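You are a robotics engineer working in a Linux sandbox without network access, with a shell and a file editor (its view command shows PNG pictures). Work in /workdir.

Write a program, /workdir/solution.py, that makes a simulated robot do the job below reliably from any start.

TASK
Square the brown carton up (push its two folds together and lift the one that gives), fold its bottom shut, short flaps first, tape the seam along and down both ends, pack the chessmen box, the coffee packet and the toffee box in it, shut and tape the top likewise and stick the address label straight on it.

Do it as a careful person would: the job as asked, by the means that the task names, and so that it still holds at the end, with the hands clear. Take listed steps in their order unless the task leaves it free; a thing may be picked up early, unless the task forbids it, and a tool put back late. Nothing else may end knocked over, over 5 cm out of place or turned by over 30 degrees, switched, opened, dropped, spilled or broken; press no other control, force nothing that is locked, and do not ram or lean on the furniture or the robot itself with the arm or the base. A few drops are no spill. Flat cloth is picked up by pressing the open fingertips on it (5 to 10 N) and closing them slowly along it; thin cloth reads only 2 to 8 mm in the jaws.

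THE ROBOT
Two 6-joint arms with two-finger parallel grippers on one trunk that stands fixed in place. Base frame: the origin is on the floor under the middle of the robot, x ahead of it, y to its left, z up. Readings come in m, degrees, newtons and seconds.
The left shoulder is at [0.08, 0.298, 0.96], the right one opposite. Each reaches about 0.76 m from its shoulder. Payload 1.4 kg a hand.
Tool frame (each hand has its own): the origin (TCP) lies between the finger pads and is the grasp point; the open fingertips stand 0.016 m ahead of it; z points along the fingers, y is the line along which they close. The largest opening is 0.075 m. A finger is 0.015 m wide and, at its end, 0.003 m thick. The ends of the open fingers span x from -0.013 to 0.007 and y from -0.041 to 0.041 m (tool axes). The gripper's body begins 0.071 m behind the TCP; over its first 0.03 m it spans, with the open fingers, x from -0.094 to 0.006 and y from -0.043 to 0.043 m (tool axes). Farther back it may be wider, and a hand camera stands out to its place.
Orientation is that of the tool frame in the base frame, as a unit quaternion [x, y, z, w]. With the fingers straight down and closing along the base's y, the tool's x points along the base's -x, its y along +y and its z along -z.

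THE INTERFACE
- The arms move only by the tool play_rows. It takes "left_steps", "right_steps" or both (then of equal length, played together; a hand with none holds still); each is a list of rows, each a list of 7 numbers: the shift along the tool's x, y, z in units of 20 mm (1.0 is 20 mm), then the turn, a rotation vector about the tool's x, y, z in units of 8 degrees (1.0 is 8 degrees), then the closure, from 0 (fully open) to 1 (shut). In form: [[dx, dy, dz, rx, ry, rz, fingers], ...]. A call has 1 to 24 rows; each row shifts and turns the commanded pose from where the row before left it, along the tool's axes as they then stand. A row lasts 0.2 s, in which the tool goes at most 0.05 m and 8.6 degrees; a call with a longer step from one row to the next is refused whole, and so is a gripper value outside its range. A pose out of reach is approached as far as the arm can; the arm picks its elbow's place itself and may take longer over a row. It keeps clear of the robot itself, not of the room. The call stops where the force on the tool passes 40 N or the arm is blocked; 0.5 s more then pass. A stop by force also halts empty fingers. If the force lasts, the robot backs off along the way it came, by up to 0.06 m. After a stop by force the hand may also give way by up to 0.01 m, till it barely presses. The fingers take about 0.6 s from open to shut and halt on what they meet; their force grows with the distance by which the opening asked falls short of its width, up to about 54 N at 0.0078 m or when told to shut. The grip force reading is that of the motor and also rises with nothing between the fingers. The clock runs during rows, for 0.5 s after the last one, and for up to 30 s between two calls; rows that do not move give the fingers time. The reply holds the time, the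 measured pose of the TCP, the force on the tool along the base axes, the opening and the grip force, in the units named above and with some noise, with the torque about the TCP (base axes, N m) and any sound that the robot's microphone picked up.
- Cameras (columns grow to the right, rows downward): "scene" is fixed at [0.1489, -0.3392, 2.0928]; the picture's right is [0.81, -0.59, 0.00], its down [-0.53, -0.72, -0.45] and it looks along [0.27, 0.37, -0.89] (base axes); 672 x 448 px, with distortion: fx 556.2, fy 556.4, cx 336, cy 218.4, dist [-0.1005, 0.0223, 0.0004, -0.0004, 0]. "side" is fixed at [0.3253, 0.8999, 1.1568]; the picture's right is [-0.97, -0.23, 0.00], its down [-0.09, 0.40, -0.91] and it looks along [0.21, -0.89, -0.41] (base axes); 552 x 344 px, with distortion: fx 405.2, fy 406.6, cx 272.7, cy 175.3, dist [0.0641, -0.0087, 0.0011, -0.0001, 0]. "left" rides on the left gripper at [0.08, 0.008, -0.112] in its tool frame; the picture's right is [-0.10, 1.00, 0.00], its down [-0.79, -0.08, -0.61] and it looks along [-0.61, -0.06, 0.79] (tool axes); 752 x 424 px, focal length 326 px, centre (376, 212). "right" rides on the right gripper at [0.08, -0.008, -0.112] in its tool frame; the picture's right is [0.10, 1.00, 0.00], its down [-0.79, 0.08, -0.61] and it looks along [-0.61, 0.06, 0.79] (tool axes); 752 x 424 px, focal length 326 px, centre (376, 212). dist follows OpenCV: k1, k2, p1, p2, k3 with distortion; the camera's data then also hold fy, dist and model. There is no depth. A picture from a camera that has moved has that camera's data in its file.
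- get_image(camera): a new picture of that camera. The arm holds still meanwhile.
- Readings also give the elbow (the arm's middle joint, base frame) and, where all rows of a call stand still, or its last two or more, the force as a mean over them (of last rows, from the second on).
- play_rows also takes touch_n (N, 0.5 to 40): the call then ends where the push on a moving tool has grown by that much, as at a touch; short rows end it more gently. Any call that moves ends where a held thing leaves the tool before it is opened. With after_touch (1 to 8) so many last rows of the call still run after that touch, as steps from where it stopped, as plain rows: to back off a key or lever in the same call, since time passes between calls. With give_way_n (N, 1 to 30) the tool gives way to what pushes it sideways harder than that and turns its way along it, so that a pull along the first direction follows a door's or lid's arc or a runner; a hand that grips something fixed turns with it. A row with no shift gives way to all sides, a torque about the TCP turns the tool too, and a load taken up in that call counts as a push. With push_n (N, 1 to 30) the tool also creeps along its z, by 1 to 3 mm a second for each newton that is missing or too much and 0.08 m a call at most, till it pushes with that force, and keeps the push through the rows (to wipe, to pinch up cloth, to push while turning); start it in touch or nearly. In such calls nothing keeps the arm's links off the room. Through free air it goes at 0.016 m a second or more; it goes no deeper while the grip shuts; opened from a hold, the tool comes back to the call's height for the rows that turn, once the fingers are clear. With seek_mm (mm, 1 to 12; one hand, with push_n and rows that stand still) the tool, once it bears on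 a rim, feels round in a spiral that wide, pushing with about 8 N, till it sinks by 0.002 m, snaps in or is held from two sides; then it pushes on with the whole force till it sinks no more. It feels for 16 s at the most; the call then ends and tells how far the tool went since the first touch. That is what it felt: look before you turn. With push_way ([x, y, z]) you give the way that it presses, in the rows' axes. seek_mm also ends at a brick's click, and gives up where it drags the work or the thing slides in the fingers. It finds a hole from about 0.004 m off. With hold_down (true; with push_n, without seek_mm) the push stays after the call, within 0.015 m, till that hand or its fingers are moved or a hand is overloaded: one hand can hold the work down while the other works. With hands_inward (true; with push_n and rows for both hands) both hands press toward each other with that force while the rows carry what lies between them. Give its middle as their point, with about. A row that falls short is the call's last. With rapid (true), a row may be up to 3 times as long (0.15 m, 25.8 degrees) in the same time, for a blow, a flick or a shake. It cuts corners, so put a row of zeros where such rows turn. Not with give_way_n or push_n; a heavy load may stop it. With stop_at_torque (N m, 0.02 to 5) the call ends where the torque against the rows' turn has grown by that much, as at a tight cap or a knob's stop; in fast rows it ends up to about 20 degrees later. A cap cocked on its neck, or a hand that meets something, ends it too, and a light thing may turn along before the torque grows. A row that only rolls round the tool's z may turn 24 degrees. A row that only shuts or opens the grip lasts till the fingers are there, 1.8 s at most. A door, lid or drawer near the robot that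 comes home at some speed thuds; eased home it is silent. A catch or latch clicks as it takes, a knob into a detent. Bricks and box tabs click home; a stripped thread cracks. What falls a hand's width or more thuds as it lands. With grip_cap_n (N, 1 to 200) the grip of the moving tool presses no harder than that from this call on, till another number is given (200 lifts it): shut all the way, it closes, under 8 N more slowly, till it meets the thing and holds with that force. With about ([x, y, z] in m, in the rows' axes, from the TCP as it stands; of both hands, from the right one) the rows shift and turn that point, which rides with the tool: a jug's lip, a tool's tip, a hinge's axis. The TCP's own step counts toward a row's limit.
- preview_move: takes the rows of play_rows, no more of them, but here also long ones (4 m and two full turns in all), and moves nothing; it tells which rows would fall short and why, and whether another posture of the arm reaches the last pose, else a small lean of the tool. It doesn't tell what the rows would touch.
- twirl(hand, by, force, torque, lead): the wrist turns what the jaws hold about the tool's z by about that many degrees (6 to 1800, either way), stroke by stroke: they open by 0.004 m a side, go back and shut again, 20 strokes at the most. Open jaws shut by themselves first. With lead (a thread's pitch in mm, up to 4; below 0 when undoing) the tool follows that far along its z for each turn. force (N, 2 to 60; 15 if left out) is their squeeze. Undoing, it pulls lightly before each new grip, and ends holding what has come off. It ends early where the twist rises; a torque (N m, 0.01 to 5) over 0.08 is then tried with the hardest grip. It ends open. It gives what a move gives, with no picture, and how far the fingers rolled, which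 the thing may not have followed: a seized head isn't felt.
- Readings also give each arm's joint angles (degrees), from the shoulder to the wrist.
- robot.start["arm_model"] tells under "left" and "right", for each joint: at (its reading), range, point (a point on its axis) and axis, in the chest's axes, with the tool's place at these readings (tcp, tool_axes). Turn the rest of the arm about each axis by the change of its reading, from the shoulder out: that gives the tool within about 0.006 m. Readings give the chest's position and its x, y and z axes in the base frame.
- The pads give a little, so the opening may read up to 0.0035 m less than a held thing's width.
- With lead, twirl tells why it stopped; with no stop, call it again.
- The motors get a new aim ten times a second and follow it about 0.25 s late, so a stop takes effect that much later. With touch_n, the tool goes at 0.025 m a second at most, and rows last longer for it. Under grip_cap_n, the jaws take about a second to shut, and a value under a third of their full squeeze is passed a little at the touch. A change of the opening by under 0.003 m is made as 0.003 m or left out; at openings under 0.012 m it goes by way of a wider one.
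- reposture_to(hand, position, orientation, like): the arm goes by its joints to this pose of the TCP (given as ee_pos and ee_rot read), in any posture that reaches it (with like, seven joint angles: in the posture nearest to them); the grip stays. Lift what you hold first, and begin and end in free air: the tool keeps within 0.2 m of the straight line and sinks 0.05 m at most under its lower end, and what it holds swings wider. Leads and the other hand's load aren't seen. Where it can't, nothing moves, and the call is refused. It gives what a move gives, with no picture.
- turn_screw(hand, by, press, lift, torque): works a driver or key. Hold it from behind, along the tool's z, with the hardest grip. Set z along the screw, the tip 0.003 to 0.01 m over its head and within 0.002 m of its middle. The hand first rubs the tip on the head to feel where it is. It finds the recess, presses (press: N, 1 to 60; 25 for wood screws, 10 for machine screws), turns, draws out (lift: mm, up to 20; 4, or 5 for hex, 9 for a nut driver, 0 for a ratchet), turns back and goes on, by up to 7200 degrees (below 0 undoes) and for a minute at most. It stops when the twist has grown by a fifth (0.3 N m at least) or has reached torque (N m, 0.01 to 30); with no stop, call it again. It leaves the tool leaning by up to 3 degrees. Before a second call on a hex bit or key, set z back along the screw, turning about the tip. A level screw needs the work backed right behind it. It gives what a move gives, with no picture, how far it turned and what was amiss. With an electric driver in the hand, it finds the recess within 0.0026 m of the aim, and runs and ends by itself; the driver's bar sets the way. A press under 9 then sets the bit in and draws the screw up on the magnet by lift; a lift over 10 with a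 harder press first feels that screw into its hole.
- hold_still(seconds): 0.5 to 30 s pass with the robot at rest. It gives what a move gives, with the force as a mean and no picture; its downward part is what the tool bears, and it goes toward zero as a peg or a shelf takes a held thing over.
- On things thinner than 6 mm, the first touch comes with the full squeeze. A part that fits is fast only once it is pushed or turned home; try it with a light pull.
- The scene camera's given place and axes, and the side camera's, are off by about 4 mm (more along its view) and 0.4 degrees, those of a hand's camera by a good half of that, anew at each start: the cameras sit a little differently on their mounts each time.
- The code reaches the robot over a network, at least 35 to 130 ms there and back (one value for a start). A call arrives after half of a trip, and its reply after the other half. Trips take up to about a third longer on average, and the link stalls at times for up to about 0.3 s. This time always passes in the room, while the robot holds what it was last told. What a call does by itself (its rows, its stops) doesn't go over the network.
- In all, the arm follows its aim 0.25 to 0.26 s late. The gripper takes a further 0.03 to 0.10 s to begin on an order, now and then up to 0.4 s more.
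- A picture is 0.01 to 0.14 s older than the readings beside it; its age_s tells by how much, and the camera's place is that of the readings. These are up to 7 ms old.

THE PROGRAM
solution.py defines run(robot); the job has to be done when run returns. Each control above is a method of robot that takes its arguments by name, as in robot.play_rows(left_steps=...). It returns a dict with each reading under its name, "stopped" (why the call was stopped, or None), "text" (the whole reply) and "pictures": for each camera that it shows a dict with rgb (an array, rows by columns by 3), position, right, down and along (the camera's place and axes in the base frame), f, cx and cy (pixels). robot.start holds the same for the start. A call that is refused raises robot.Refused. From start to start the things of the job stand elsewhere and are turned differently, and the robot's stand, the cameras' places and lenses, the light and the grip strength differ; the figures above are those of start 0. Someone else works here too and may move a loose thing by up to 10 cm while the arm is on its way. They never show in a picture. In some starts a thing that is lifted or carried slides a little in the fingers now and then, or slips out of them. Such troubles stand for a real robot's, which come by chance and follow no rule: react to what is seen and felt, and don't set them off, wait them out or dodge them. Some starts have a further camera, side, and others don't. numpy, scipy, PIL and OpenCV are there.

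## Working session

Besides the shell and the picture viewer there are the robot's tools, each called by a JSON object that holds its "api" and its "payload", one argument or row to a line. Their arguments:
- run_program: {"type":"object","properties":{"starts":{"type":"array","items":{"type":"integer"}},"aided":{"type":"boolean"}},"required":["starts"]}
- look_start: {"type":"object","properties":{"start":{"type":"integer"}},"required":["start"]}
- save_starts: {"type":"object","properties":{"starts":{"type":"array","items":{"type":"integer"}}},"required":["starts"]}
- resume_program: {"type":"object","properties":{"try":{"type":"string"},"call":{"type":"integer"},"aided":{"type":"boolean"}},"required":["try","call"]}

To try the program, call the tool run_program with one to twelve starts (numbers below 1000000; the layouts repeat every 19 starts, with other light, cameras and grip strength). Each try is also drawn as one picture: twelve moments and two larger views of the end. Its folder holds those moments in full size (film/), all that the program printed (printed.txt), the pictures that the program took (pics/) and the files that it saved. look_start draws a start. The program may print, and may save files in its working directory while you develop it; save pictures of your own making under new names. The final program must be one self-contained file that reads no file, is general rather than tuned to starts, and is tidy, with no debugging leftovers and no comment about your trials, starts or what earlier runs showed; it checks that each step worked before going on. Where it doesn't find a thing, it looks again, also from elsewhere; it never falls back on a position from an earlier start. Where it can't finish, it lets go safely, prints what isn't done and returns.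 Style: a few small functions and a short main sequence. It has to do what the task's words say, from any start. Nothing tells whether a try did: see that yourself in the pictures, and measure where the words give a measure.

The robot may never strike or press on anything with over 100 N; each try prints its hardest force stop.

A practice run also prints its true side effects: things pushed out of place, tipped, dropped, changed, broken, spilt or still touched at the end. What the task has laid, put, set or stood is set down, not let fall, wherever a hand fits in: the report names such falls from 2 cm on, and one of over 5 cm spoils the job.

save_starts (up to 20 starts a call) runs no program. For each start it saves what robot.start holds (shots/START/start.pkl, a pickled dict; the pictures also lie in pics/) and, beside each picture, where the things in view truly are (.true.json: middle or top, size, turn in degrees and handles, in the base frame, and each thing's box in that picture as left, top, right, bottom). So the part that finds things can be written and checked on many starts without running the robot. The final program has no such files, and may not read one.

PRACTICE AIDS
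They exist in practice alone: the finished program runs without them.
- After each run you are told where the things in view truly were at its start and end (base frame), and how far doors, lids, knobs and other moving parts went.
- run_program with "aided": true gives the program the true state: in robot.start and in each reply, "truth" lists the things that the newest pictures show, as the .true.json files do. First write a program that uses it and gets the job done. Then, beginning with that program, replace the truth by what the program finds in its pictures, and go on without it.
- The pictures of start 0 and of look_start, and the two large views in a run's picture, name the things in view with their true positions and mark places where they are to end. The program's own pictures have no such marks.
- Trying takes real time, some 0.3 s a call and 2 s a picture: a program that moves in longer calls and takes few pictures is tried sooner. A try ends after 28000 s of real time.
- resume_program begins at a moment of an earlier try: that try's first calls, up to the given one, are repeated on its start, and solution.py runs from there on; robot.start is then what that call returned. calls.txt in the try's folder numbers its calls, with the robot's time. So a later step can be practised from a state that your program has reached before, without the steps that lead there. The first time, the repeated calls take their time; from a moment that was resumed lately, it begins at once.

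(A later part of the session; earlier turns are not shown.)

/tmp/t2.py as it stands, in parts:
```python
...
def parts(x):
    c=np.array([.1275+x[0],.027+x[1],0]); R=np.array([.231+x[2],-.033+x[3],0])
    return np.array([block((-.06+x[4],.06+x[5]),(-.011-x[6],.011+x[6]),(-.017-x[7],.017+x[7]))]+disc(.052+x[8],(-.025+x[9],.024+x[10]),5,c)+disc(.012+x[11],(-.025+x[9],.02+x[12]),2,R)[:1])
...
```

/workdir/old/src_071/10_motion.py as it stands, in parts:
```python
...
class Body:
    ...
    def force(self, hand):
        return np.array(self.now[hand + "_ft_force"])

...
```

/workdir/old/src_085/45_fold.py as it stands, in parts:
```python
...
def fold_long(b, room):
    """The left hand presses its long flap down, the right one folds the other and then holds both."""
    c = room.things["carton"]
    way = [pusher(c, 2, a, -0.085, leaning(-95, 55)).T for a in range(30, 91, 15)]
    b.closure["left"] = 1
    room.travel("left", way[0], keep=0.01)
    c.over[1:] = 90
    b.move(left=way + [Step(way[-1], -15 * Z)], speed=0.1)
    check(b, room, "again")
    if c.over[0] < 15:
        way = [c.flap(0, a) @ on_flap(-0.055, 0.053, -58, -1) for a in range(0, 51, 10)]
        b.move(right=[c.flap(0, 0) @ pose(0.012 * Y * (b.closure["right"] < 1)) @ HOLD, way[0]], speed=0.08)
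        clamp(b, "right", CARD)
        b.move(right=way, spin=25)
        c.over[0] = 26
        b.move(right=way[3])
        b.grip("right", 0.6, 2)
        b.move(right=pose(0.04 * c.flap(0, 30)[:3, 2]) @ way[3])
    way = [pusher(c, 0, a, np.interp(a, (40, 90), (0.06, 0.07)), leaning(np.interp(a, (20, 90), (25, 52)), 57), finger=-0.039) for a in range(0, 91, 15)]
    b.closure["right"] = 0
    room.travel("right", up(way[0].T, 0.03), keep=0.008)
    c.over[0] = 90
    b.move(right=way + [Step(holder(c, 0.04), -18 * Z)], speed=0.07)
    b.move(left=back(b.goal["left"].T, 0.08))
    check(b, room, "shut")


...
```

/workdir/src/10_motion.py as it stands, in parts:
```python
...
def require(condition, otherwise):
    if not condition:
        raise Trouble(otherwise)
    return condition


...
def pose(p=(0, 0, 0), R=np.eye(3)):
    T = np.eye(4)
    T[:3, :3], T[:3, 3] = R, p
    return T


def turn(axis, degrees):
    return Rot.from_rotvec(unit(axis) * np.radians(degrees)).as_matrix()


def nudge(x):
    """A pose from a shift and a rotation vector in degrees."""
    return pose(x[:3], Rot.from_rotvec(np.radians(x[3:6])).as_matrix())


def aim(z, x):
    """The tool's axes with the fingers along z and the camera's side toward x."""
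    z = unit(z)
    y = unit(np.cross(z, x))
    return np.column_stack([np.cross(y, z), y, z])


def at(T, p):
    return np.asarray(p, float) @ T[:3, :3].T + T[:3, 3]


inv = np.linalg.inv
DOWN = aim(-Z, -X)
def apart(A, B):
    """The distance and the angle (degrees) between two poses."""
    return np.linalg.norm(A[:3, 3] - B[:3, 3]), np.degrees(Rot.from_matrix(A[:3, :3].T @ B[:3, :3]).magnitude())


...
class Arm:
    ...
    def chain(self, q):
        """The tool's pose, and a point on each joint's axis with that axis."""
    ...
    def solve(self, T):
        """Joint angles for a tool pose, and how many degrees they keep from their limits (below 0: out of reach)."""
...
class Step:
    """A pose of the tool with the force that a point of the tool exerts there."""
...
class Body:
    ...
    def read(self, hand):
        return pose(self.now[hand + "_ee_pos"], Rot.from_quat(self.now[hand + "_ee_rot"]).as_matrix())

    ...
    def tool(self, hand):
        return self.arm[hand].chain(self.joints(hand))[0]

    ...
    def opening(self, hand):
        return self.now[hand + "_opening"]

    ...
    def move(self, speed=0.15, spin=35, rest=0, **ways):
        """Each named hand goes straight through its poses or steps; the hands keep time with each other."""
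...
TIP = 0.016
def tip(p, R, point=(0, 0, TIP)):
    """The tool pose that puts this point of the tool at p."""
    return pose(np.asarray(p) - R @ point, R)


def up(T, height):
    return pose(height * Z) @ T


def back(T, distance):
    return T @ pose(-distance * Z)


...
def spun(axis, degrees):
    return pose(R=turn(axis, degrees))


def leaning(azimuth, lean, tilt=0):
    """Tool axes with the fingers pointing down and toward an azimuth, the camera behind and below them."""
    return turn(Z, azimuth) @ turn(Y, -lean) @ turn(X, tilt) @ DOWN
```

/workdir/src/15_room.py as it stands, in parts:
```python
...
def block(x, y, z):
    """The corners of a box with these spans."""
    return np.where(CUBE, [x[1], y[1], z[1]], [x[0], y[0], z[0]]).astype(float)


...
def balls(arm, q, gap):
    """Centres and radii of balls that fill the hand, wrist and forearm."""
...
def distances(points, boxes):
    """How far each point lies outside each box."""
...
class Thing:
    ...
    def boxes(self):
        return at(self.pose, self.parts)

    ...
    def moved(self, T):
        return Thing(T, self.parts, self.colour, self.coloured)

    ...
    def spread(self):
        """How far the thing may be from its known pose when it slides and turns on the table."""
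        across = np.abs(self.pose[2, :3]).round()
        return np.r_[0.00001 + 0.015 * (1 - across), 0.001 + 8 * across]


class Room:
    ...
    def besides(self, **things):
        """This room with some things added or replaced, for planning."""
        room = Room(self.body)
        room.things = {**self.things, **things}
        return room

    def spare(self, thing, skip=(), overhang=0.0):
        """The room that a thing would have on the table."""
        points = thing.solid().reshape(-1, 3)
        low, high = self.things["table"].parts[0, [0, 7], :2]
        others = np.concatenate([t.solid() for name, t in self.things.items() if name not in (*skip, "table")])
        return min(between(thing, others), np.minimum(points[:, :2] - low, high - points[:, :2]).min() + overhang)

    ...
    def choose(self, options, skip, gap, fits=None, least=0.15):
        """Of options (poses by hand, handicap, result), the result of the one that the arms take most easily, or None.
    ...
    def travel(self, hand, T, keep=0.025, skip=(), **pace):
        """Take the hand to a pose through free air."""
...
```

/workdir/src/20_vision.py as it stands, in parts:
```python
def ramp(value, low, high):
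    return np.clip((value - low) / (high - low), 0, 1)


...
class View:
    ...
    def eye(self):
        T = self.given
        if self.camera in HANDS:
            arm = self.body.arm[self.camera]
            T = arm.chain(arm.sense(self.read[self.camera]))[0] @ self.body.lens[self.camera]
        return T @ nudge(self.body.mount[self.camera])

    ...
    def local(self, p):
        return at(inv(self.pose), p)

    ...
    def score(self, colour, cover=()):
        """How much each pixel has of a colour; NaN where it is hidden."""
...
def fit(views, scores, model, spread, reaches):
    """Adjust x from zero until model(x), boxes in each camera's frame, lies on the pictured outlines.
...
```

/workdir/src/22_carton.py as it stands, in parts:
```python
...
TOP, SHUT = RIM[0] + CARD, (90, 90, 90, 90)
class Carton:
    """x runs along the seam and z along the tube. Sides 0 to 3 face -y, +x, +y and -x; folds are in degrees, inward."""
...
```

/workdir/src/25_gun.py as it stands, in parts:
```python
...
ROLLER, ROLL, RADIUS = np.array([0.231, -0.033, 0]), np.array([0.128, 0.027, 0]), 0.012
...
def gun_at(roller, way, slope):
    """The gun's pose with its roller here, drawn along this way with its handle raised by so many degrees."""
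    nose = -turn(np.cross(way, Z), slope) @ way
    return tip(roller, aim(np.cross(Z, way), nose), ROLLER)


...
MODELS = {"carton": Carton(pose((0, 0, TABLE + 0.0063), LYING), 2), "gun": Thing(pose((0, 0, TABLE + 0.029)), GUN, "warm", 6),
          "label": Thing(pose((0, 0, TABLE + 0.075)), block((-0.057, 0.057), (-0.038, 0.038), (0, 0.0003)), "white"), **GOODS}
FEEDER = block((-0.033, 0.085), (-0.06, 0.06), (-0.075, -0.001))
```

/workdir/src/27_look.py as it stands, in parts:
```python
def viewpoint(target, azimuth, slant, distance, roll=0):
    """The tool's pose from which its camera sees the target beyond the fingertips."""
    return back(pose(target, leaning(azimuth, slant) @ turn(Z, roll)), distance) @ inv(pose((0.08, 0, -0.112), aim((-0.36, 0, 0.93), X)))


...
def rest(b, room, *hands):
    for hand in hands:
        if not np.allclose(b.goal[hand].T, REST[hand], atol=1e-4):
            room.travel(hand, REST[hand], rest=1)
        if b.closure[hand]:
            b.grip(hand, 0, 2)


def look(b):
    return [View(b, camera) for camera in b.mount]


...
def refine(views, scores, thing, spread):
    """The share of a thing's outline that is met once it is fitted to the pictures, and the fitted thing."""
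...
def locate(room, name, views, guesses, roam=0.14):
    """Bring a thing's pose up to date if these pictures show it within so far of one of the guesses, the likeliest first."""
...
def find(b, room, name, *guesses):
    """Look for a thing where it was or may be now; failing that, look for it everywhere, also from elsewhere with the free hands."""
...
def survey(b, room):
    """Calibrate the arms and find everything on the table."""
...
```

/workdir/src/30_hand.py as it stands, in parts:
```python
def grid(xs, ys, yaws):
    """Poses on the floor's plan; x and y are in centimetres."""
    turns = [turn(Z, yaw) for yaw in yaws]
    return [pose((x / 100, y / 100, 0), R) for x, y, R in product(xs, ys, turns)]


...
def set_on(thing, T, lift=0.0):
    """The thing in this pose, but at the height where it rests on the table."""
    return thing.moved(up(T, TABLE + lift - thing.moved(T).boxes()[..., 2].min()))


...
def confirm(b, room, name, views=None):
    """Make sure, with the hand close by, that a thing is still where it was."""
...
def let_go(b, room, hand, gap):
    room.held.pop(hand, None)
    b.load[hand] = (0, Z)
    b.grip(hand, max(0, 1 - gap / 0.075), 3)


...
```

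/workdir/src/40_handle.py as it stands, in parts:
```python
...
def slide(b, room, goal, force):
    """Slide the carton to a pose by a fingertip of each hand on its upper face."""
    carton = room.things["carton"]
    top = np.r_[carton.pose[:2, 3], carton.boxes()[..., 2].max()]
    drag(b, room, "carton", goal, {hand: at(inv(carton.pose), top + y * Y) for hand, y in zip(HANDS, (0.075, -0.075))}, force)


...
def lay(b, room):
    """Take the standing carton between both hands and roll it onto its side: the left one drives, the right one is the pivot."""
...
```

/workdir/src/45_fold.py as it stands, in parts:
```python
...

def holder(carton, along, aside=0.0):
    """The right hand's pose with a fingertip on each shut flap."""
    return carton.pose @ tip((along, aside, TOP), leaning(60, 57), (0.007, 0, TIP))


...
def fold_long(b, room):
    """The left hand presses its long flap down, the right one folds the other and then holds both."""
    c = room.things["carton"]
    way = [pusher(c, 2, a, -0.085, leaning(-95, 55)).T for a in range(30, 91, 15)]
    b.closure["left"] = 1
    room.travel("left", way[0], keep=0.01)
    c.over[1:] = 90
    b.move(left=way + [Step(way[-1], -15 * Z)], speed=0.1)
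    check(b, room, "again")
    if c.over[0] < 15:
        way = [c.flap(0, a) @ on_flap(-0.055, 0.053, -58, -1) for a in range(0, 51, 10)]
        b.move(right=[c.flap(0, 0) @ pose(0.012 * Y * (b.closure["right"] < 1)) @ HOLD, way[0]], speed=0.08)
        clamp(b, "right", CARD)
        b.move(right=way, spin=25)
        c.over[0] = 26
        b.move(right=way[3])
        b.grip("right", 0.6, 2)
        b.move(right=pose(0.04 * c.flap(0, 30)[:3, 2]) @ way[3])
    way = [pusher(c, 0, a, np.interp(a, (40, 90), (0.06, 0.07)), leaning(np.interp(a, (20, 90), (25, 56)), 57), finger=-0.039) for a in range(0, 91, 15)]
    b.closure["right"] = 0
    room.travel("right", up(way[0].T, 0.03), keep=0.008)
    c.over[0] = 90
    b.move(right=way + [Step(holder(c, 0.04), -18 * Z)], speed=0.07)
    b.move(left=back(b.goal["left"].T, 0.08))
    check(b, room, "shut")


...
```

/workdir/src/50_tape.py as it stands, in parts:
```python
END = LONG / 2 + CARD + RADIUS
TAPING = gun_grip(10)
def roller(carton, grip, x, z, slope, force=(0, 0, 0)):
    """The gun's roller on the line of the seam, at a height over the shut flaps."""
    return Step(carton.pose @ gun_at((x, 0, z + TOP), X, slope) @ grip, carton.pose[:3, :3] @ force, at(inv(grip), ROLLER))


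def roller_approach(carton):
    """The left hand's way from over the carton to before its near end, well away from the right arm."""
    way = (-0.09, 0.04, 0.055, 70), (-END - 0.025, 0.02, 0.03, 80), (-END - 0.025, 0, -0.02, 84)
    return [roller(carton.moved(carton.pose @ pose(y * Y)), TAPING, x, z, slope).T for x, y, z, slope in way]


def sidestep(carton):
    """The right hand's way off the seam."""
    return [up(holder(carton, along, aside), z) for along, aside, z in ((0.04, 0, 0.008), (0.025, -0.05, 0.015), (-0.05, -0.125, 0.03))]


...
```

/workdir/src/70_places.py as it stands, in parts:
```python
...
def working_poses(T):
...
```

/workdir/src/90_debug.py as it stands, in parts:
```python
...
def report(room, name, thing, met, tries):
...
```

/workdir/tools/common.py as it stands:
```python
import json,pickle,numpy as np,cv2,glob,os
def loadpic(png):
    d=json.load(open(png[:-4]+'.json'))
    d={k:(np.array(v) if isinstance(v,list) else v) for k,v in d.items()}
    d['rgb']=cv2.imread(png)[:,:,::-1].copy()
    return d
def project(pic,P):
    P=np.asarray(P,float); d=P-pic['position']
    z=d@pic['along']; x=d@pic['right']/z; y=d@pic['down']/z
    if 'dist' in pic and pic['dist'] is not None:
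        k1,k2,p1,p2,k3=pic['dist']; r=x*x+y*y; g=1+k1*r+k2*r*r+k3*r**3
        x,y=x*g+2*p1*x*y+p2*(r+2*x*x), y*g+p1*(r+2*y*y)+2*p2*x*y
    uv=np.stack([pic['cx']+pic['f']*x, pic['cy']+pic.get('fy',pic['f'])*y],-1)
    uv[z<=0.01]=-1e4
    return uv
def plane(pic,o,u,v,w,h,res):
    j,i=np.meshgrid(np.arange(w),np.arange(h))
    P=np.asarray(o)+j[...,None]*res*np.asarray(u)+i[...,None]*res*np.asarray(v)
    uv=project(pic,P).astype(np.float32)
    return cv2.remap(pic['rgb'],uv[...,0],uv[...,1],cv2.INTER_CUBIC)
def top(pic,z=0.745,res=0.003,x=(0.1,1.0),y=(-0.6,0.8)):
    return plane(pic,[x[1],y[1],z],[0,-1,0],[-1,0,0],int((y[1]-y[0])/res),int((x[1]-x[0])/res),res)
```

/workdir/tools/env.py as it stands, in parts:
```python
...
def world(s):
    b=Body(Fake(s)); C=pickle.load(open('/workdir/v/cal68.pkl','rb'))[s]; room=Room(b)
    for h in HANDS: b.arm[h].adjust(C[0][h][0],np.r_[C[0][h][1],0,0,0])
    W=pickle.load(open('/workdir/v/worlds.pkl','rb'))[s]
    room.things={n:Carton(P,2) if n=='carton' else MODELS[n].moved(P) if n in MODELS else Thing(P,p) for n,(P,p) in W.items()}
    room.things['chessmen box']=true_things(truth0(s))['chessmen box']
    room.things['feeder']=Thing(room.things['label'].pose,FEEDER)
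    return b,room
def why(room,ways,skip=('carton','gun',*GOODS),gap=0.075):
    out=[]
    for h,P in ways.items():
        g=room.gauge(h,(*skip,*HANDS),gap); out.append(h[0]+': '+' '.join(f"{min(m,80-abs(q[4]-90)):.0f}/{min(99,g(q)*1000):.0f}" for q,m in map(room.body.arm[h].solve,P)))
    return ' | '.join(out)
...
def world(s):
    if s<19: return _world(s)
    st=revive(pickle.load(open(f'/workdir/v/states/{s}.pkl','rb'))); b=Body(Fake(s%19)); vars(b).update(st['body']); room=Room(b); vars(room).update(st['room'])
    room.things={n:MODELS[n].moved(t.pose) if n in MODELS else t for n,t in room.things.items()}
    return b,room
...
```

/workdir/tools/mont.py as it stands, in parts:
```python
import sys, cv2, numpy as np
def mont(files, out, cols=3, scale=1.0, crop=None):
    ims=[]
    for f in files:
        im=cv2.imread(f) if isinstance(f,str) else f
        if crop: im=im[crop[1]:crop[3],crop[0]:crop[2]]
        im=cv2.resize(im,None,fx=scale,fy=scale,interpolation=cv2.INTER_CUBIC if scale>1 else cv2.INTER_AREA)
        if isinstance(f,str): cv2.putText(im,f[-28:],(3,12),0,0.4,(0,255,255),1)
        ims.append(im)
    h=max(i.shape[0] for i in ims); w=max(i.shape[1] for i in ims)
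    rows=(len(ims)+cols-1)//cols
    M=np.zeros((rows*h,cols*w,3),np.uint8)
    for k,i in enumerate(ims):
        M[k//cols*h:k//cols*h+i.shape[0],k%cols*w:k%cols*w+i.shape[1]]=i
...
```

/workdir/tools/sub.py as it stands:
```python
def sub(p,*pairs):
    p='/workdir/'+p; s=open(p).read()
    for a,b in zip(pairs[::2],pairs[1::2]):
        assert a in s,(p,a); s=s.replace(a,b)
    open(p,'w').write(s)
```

```bash
cd /workdir && cat > src/60_label.py <<'E'


STRIP = 0.0285
STUCK, HINGE = pose((0, -0.025, TOP)), np.array([-STRIP, -0.038, 0])


def pinch(azimuth):
    """The right hand's pose in the label's frame, with the jaws on a corner of its free end."""
    return tip(HINGE - 0.011 * X, turn(Z, azimuth) @ aim(X, Y), (-0.018, 0, 0))


def peeling(bend):
    """Poses of the label's bent-up end as it rises about the other end, and last above that."""
    arc = [tip(HINGE + 3 * STRIP * (X - turn(Y, slope) @ X), turn(Y, bend), HINGE) for slope in np.linspace(14, bend + 12, 4)]
    return arc + [up(arc[-1], 0.035)]


def taking(bend):
    """Likewise, but first as the fingers come under that end and bend it up."""
    bent = tip(HINGE, turn(Y, bend), HINGE)
    return [up(bent, 0.0006 * (24 - bend)), bent, *peeling(bend)[1:]]


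def easiest(room, grip, T, way, least):
    """This way of the label's end over the pose T, with the bend that suits the hand best; or None."""
    bends, gap = ((30, 22, 38), 0.044) if way is taking else ((40, 32, 48, 25), 0.005)
    options = [({"right": [back(T @ way(bend)[0] @ grip, 0.035), *(T @ way(bend) @ grip)]}, 0.1 * k, way(bend)) for k, bend in enumerate(bends)]
    return room.choose(options, ("label", "feeder"), gap, least=least)


def wiper(place, azimuth, x, y=0.0, z=0.0):
    """The left hand's pose with a fingertip on the label."""
    return place @ tip((x, y, z), leaning(azimuth, 50), (0.007, 0, TIP))


def label_plan(room, least):
    """How the right hand takes and lays the label and from where the left one wipes it; or None."""
    place = room.things["carton"].pose @ STUCK
    wipes = [({"left": [wiper(place, a, *p) for p in ((0.04, 0.08, 0.03), (0.05,), (-0.05,))]}, abs(a + 92) / 400, a) for a in range(-130, -39, 10)]
    wiping = room.choose(wipes, ("label", "fingers"), 0.03, least=least)
    for grip in map(pinch, (50, 55, 45, 60, 65, 70) if wiping else ()):
        if (lay := easiest(room, grip, place, peeling, least)) and (take := easiest(room, grip, room.things["label"].pose, taking, least)):
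            room.why = (round(np.degrees(np.arctan2(grip[1, 2], grip[0, 2]))), *(round(apart(w[1], np.eye(4))[1]) for w in (take, lay)), wiping)  # dbg
            return SimpleNamespace(grip=grip, take=take, lay=lay[::-1], wiping=wiping)
    return None


def turn_feeder(b, room, distance):
    """Push the feeder's right corner away from the trunk, which turns the label toward the right hand."""
    def way(R):
        spots = (-0.043, -0.054, 0.03), (-0.043, -0.054, -0.019), (distance - 0.038, -0.054 - 0.2 * distance, -0.019)
        return [room.things["label"].pose @ tip(p, R) for p in spots]

    axes = [turn(Y, lean) @ turn(X, tilt) @ turn(Z, roll) @ DOWN for lean, tilt, roll in product((5, 10, 15, 20), (10, 20, 30), (-85, -70, -55, -40, 90, 110))]
    R, = require(room.choose([({"right": way(R)}, -R[0, 2], [R]) for R in axes], ("label", "feeder"), 0), "the feeder is out of reach")
    print("push feeder", round(distance, 3), room.ease, Rot.from_matrix(R @ DOWN.T).as_euler("YXZ", degrees=True).round())  # dbg
    b.grip("right", 1, 4, grip_cap_n=200)
    room.travel("right", way(R)[0], keep=0.015, rest=1)
    ahead = confirm(b, room, "label").pose[:3, 0]
    above, before, beyond = way(R)
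    b.move(right=[above, before, Step(beyond, 12 * ahead - 3 * Z)], speed=0.04)
    check(b, room, "pushed")
    b.move(right=[before, up(above, 0.03)], speed=0.06)
    rest(b, room, "right")
    find(b, room, "label")


def ready_label(b, room):
    """Turn the feeder a little or slide the carton, if need be, so that the hands have room for the label."""
    middle = pose(FEEDER.mean(0))
    home = room.homes.setdefault("feeder", room.things["label"].pose @ middle)
    for _ in range(8):
        leeway = 1 - max(np.divide(apart(home, room.things["label"].pose @ middle), (0.043, 26)))
        if leeway < 0.1 or label_plan(room, 0.3) or easiest(room, pinch(50), room.things["label"].pose, taking, 0.5):
            break
        turn_feeder(b, room, min(0.02, 0.04 * leeway))
    for _ in range(4):
        if label_plan(room, 0.15):
            break
        carton = room.things["carton"]
        places = sorted((up(T, carton.pose[2, 3]) for T in grid(range(36, 47, 2), range(7, 26, 3), range(20, 51, 10))), key=partial(effort, carton.pose))
        goals = (c for least in (0.8, 0.5, 0.2) for c in map(carton.moved, places) if room.spare(c, ("carton",), 0.05) > 0.015 and label_plan(room.besides(carton=c), least))
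        slide(b, room, require(next(goals, None), "there is no room to stick the label on").pose, 10)
    return require(label_plan(room, 0.15), "the carton doesn't slide")


def take_label(b, room, plan):
    b.closure["right"] = 0.41
    room.travel("right", back(room.things["label"].pose @ plan.take[0] @ plan.grip, 0.035), keep=0.015, rest=2)
    way = list(confirm(b, room, "label").pose @ plan.take @ plan.grip)
    b.move(right=[back(way[0], 0.03), *way[:2]], speed=0.03, rest=1)
    check(b, room, "under")
    b.grip("right", 1, 4, grip_cap_n=200)
    check(b, room, "pinched")
    room.held["right"] = ("label", plan.grip)
    b.move(right=way[2:], speed=0.05)


def hanging(T, droop):
    """The label as strips that hang from its near end; T is its pose if it were flat."""
    T, strips = T @ pose(-2 * STRIP * X), []
    for share in (0, 1, 0.45, 0.1):
        T = T @ spun(Y, share * droop)
        strips.append(at(T, block((0, STRIP), (-0.038, 0.038), (0, 0.0003))))
        T = T @ pose(STRIP * X)
    return np.array(strips)


def seen_pinch(b, room, views):
    """The grip in which the pictures show the label."""
    grip = room.held["right"][1]
    x, met = fit(views, [v.score("white") for v in views], lambda x: [v.local(hanging(b.tool("right") @ nudge(x) @ inv(grip), 9 + x[6])) for v in views],
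                 np.array([0.004, 0.002, 0.004, 0.5, 8, 0.5, 6]), (0.03, 0.02, 0.012, 0.006, 0.003, 0.003))
    print("   hangs", round(met, 2), (x * [1e3, 1e3, 1e3, 1, 1, 1, 1]).round(1))  # dbg
    if met <= 0.45 and locate(room, "label", look(b), [room.things["label"]]):
        let_go(b, room, "right", 0.03)
    require(met > 0.45, "the label isn't in the fingers")
    return grip @ inv(nudge(x[:6] * [1, 1, 1, 0, 1, 0]))


def lay_label(b, room, plan):
    """Look at the label in the hand and lay it on the carton, far end first."""
    hover = room.things["carton"].pose @ STUCK @ plan.lay[0]
    room.travel("right", hover @ plan.grip, keep=0.04)
    b.closure["left"] = 0
    sights = [(viewpoint(at(hover, -0.02 * Z), -azimuth, slant, 0.34, roll), slant / 100 - azimuth / 100)
              for azimuth, slant, roll in product(range(30, 111, 20), (30, 40, 48, 56), range(-60, 61, 30))]
    room.travel("left", require(room.choose([({"left": [T, back(T, -0.015)]}, cost, [T]) for T, cost in sights], (), 0.075), "the label can't be looked at")[0], rest=2)
    print("   sight", room.ease)  # dbg
    views = look(b)
    grip, place = seen_pinch(b, room, [v for v in views if v.camera != "right"]), confirm(b, room, "carton", views).pose @ STUCK
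    b.closure["left"] = 0.6
    room.travel("left", wiper(place, plan.wiping, 0.04, 0.1, 0.03))
    b.move(right=list(place @ plan.lay @ grip), speed=0.04)
    check(b, room, "laid")


def wipe_label(b, room, plan):
    """Hold the label down with the left fingertips while the right hand lets go, and wipe it flat."""
    finger = partial(wiper, room.things["carton"].pose @ STUCK, plan.wiping)
    b.move(left=[finger(0.04, 0.022, 0.03), finger(0.04, 0.022), Step(finger(0.04, 0.022), -8 * Z)], speed=0.06, rest=2)
    let_go(b, room, "right", 0.014)
    del room.things["label"]
    b.move(right=back(b.goal["right"].T, 0.04), speed=0.02)
    check(b, room, "out")
    rest(b, room, "right")
    dabs = [step for x in (0.014, -0.014, -0.043, 0.048) for step in (finger(x, z=0.015), finger(x), Step(finger(x), -8 * Z), finger(x, z=0.012))]
    b.move(left=[finger(0.04, 0.022, 0.012), *dabs[:-1], Step(finger(-0.05), -7 * Z), finger(-0.05), finger(-0.05, z=0.03)], speed=0.04)
    rest(b, room, "left")
    check(b, room, "wiped")


def address(b, room):
    """Stick the label on, and see that it is straight."""
    if "label" in room.things:
        if not room.held:
            room.labelling = ready_label(b, room)
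            print("label", *room.why)  # dbg
            take_label(b, room, room.labelling)
        lay_label(b, room, room.labelling)
        wipe_label(b, room, room.labelling)
    place, views = MODELS["label"].moved(find(b, room, "carton").pose @ STUCK), look(b)
    met, label = refine(views, [v.score("white") for v in views], place, place.spread())
    report(room, "label", label, met, 0)  # dbg
    print("   label off", np.round(apart(label.pose, place.pose), 3))  # dbg
    require(met > 0.5 and apart(label.pose, place.pose)[1] < 8, "the label isn't straight on the carton")
E
cat > exp/l3.py <<'E'


def say(b, room, tag):
    look(b)
    T = {t["name"]: t for t in b.robot.truth}
    t, f = T.get("address label"), T.get("label feeder", {})
    print(tag, b.robot.n, t and (t["centre"], t["yaw"], t.get("tilt")), f.get("centre"), f.get("yaw"))


def check(b, room, tag):
    h = "right"
    say(b, room, f"{tag} {np.round((at(b.tool(h), TIP * Z) - at(b.goal[h].T, TIP * Z)) * 1000)} F={b.force(h).round()} o={b.opening(h)}")


def test(b, room):
    survey(b, room)
    say(b, room, "start")
    flat = room.things["carton"]
    room.things["carton"] = set_on(Carton(np.eye(4), 90, SHUT, SHUT), pose((0.41, 0.14, 0), turn(Z, 46)))
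    plan = room.labelling = ready_label(b, room)
    room.things["carton"] = flat
    print("label", *room.why)
    take_label(b, room, plan)
    say(b, room, "taken")
E
sed -n 120,175p src/90_debug.py; cat > /tmp/b.py <<'E'
exec(open('/workdir/tools/env.py').read())
b,room=world(11)
for x,y,yaw in ((.45,.11,44),(.4,.11,48)):
    print(why(room,working_poses(pose((x,y,0),turn(Z,yaw)))))
print(room.things['table'].parts[0,[0,7],:2])
E
python3 /tmp/b.py
```

```text
        o = object.__new__(globals()[v[1]])
        vars(o).update(revive(v[2]))
        return o
    return {k: revive(x) for k, x in v.items()} if isinstance(v, dict) else type(v)(map(revive, v)) if isinstance(v, (list, tuple)) else v


def snapshot(b, room, k):
    s = plain(dict(k=k, n=b.robot.n, body={a: v for a, v in vars(b).items() if a not in ("robot", "now")}, room={a: v for a, v in vars(room).items() if a != "body"}))
    try:
        pickle.dumps(s)
        return s
    except Exception as e:
        print("no snapshot", e)


def mark(b, room, k, text):
    print(f"== {k} {text} #{getattr(b.robot, 'n', 0)} t={b.now['time']:.0f} cpu={time.process_time():.0f}")
    if not hasattr(b, "dry"):
        pickle.dump(snapshot(b, room, k), open(f"state{k}.pkl", "wb"))


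final_run = run


def run(robot):
    state, last = None, 99
    if "STATES" in globals():
        now = robot.start if "time" in robot.start else robot.hold_still(seconds=0.5)
        _, raw, last = min(STATES, key=lambda s: abs(s[0] - now["time"]))
        state = revive(pickle.loads(raw))
        state["n"] += now is not robot.start
    robot = Logged(robot, state["n"] if state else 0)
    if state:
        b = object.__new__(Body)
        vars(b).update({"clamped": {}, "astray": set(), **state["body"]}, robot=robot, now=now)
    else:
        b = Body(robot)
    room = Room(b)
    vars(room).update(state["room"] if state else {})
    robot.owner = b, room
    try:
        if "test" in globals():
            test(b, room)
        else:
            work(b, room, state["k"] if state else 0, last)
    except Exception:
        print("".join(l[:150] + "\n" for l in traceback.format_exc().split("\n") if "~~" not in l and "^^" not in l))
    pickle.dump(robot.log, open("log.pkl", "wb"))
    pickle.dump({**robot.states, robot.n: pickle.dumps(snapshot(b, room, None))}, open("states.pkl", "wb"))
    print(" " * 3000)
l: 14/99 51/99 49/99 51/99 43/99 52/99 17/99 15/99 36/99 37/99 41/99 36/99 31/99 39/99 17/99 15/99 | r: 39/99 67/99 28/95 -16/99 -24/99 -5/99 60/58 28/29 5/65 -0/39 20/49
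l: 31/99 45/85 51/99 48/99 40/99 45/99 18/99 16/99 47/99 30/67 34/99 32/99 27/99 31/99 18/99 16/99 | r: 31/99 58/99 27/95 18/99 8/99 8/99 51/72 27/30 28/69 25/42 23/48
[[ 0.335 -0.38 ]
 [ 1.     0.82 ]]
```

```bash
cd /workdir && cat > /tmp/b.py <<'E'
exec(open('/workdir/tools/env.py').read())
b,room=world(11)
for x,y,yaw in ((.46,.11,43),(.41,.115,47),(.419,.14,47),(.437,.141,45)):
    c=set_on(Carton(np.eye(4),over=SHUT),pose((x,y,0),turn(Z,yaw))); print(x,y,yaw)
    for az,lean,along,aside,roll in ((52,57,0.04,0,0),(56,57,.04,-.003,0),(60,57,.04,0,0),(52,63,.04,-0.005,0),(56,63,.04,-0.003,0),(52,57,.04,-0.005,3)):
        q,m=b.arm['right'].solve(c.pose@tip((along,aside,TOP),leaning(az,lean),(0.007,0,TIP))); P=b.arm['right'].chain(q)[1]
        S=up(c.pose,TOP-0.02)
        T=S@spun(X,-roll)@inv(S)@roller(c,TAPING,-END,-0.043,84).T
        G=MODELS['gun'].moved(T@inv(TAPING)).boxes(); C,R=balls(b.arm['right'],q,0.075); CL,RL=balls(b.arm['left'],b.arm['left'].solve(T)[0],0.022)
        print('   ',az,lean,along,aside,roll,q.round(),round(m),'gun-line',round(distances(np.linspace(P[2],P[3],41),G).min()*1000),'hand',round((cdist(C,CL)-R[:,None]-RL).min()*1000),'carton',round((distances(C[:28],c.boxes()).min(1)-R[:28]).min()*1000))
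E
python3 /tmp/b.py
```

```text
0.46 0.11 43
    52 57 0.04 0 0 [ 35.  61.  37.  45.  43. -43.] 10 gun-line 69 hand 55 carton 31
    56 57 0.04 -0.003 0 [ 34.  73.  14.  61.  40. -49.] -5 gun-line 70 hand 53 carton 40
    60 57 0.04 0 0 [ 34.  73.  14.  65.  38. -54.] -20 gun-line 70 hand 53 carton 41
    52 63 0.04 -0.005 0 [ 33.  56.  51.  30.  38. -40.] 28 gun-line 82 hand 61 carton 35
    56 63 0.04 -0.003 0 [ 33.  61.  40.  40.  35. -45.] 14 gun-line 84 hand 62 carton 40
    52 57 0.04 -0.005 3 [ 35.  62.  36.  46.  43. -43.] 8 gun-line 83 hand 65 carton 36
0.41 0.115 47
    52 57 0.04 0 0 [ 39.  50.  58.  35.  43. -43.] 41 gun-line 68 hand 60 carton 31
    56 57 0.04 -0.003 0 [ 38.  54.  50.  44.  40. -49.] 26 gun-line 73 hand 66 carton 41
    60 57 0.04 0 0 [ 38.  59.  39.  53.  38. -55.] 12 gun-line 73 hand 64 carton 44
    52 63 0.04 -0.005 0 [ 37.  47.  67.  24.  38. -40.] 37 gun-line 81 hand 63 carton 35
    56 63 0.04 -0.003 0 [ 36.  51.  60.  32.  35. -46.] 34 gun-line 83 hand 68 carton 40
    52 57 0.04 -0.005 3 [ 38.  50.  57.  36.  43. -44.] 39 gun-line 83 hand 72 carton 36
0.419 0.14 47
    52 57 0.04 0 0 [ 40.  57.  44.  40.  44. -42.] 18 gun-line 71 hand 58 carton 31
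    56 57 0.04 -0.003 0 [ 39.  64.  30.  51.  41. -47.] 4 gun-line 76 hand 61 carton 41
    60 57 0.04 0 0 [ 39.  72.  14.  64.  39. -53.] -10 gun-line 72 hand 54 carton 43
    52 63 0.04 -0.005 0 [ 38.  53.  56.  27.  39. -39.] 37 gun-line 84 hand 62 carton 35
    56 63 0.04 -0.003 0 [ 38.  58.  47.  36.  36. -44.] 23 gun-line 86 hand 65 carton 40
    52 57 0.04 -0.005 3 [ 40.  58.  43.  41.  43. -42.] 17 gun-line 86 hand 69 carton 36
0.437 0.141 45
    52 57 0.04 0 0 [ 39.  62.  35.  44.  44. -41.] 8 gun-line 73 hand 57 carton 31
    56 57 0.04 -0.003 0 [ 38.  73.  14.  59.  41. -46.] -7 gun-line 75 hand 55 carton 40
    60 57 0.04 0 0 [ 38.  73.  14.  62.  39. -51.] -21 gun-line 75 hand 55 carton 41
    52 63 0.04 -0.005 0 [ 37.  57.  50.  29.  39. -37.] 27 gun-line 86 hand 62 carton 35
    56 63 0.04 -0.003 0 [ 37.  62.  40.  38.  36. -42.] 13 gun-line 88 hand 64 carton 40
    52 57 0.04 -0.005 3 [ 39.  63.  34.  45.  44. -41.] 7 gun-line 87 hand 66 carton 36
```

```bash
cd /workdir && cat > /tmp/e.py <<'E'
exec(open('/workdir/tools/sub.py').read())
sub('src/45_fold.py',"leaning(60, 57), (0.007","leaning(52, 59), (0.007","(25, 56)), 57)","(25, 52)), 57)","def holder(carton, along, aside=0.0)","def holder(carton, along, aside=-0.005)")
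sub('src/50_tape.py','''    """The gun's roller on the line of the seam, at a height over the shut flaps."""
    return Step(carton.pose @ gun_at((x, 0, z + TOP), X, slope) @ grip,''','''    """The gun's roller on the line of the seam, at a height over the shut flaps. When steep, it leans away from the right arm."""
    T = carton.pose @ tip((x, 0, z + TOP), turn(X, -3 * ramp(slope, 70, 84)) @ turn(Y, -slope) @ aim(Y, -X), ROLLER)
    return Step(T @ grip,''',"((0.04, 0, 0.008), (0.025","((0.04, -0.005, 0.008), (0.025")
E
python3 /tmp/e.py; cat > /tmp/b.py <<'E'
exec(open('/workdir/tools/env.py').read())
b,room=world(11)
print(np.abs(gun_at((0,0,TOP),X,60)-roller(Carton(np.eye(4)),np.eye(4),0,0,60).T).max())
for x,y,yaw in ((.46,.11,43),(.41,.115,47),(.419,.14,47)):
    c=set_on(Carton(np.eye(4),over=SHUT),pose((x,y,0),turn(Z,yaw))); print(x,y,yaw)
    q,m=b.arm['right'].solve(holder(c,0.04)); P=b.arm['right'].chain(q)[1]; C,R=balls(b.arm['right'],q,0.075)
    for T in [*roller_approach(c)]+[roller(c,TAPING,*p).T for p in ((-END,-0.043,84),(-END,-0.002,84),(0.005-END,RADIUS+0.005,80),(-0.09,RADIUS,75))]:
        G=MODELS['gun'].moved(T@inv(TAPING)).boxes(); CL,RL=balls(b.arm['left'],b.arm['left'].solve(T)[0],0.022)
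        print('   gun-line',round(distances(np.linspace(P[2],P[3],41),G).min()*1000),'gun-balls',round((distances(C,G).min(1)-R).min()*1000),'hand',round((cdist(C,CL)-R[:,None]-RL).min()*1000))
E
python3 /tmp/b.py; grep -n gun_at src/* tools/*.py | cut -c1-100
```

```text
0.0
0.46 0.11 43
   gun-line 101 gun-balls 35 hand 91
   gun-line 76 gun-balls 48 hand 59
   gun-line 76 gun-balls 48 hand 55
   gun-line 88 gun-balls 52 hand 67
   gun-line 72 gun-balls 49 hand 47
   gun-line 64 gun-balls 36 hand 43
   gun-line 68 gun-balls 21 hand 47
0.41 0.115 47
   gun-line 100 gun-balls 35 hand 90
   gun-line 79 gun-balls 53 hand 58
   gun-line 82 gun-balls 47 hand 61
   gun-line 87 gun-balls 51 hand 72
   gun-line 78 gun-balls 49 hand 50
   gun-line 68 gun-balls 41 hand 43
   gun-line 71 gun-balls 21 hand 47
0.419 0.14 47
   gun-line 103 gun-balls 35 hand 92
   gun-line 81 gun-balls 52 hand 61
   gun-line 83 gun-balls 51 hand 58
   gun-line 90 gun-balls 54 hand 70
   gun-line 76 gun-balls 51 hand 50
   gun-line 69 gun-balls 39 hand 46
   gun-line 72 gun-balls 21 hand 48
src/25_gun.py:13:def gun_at(roller, way, slope):
```

```bash
cd /workdir && ls && ls src tools exp | head -120 && wc -l src/*.py && cat tools/mk.sh && cat exp/l3.py
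```

```text
__pycache__
exp
old
pics
runs
shots
solution.py
src
start0
tools
v
exp:
close.py
e1.py
e10.py
e11.py
e12.py
e13.py
e14.py
e15.py
e16.py
e17.py
e18.py
e19.py
e2.py
e20.py
e21.py
e22.py
e23.py
e24.py
e25.py
e26.py
e3.py
e4.py
e5.py
e6.py
e7.py
e8.py
e9.py
gun.py
l1.py
l2.py
l3.py
lb.py
old_handle.py
q1.py
q2.py
s1.py
sq.py
st.py
t1.py
t2.py
tp.py
tp2.py

src:
10_motion.py
15_room.py
20_vision.py
22_carton.py
25_gun.py
27_look.py
30_hand.py
35_square.py
40_handle.py
45_fold.py
50_tape.py
55_goods.py
60_label.py
70_places.py
80_main.py
90_debug.py

tools:
addworld.py
bench.py
bodyfit.py
brief.sh
cal1.py
cal2.py
col.py
common.py
dry.py
dry.sh
dryall.sh
drylabel.py
env.py
f1.py
g1.py
ident.py
ident2.py
ident3.py
keys.py
l1.py
l2.py
l3.py
l4.py
last.sh
lg.py
mk.sh
mont.py
p1.py
pics.sh
r1.py
res.py
side.py
sub.py
sv.py
svbench.py
t1.py
t2.py
t3.py
t4.py
t5.py
t6.py
v.py
   303 src/10_motion.py
   205 src/15_room.py
   170 src/20_vision.py
    72 src/22_carton.py
    32 src/25_gun.py
   184 src/27_look.py
   100 src/30_hand.py
   126 src/35_square.py
   132 src/40_handle.py
   131 src/45_fold.py
   130 src/50_tape.py
   124 src/55_goods.py
   166 src/60_label.py
    56 src/70_places.py
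    83 src/80_main.py
   169 src/90_debug.py
  2183 total
#!/bin/bash
cd /workdir; cat src/*.py "$@" > solution.py; python3 -m py_compile solution.py


def say(b, room, tag):
    look(b)
    T = {t["name"]: t for t in b.robot.truth}
    t, f = T.get("address label"), T.get("label feeder", {})
    print(tag, b.robot.n, t and (t["centre"], t["yaw"], t.get("tilt")), f.get("centre"), f.get("yaw"))


def check(b, room, tag):
    h = "right"
    say(b, room, f"{tag} {np.round((at(b.tool(h), TIP * Z) - at(b.goal[h].T, TIP * Z)) * 1000)} F={b.force(h).round()} o={b.opening(h)}")


def test(b, room):
    survey(b, room)
    say(b, room, "start")
    flat = room.things["carton"]
    room.things["carton"] = set_on(Carton(np.eye(4), 90, SHUT, SHUT), pose((0.41, 0.14, 0), turn(Z, 46)))
    plan = room.labelling = ready_label(b, room)
    room.things["carton"] = flat
    print("label", *room.why)
    take_label(b, room, plan)
    say(b, room, "taken")
```

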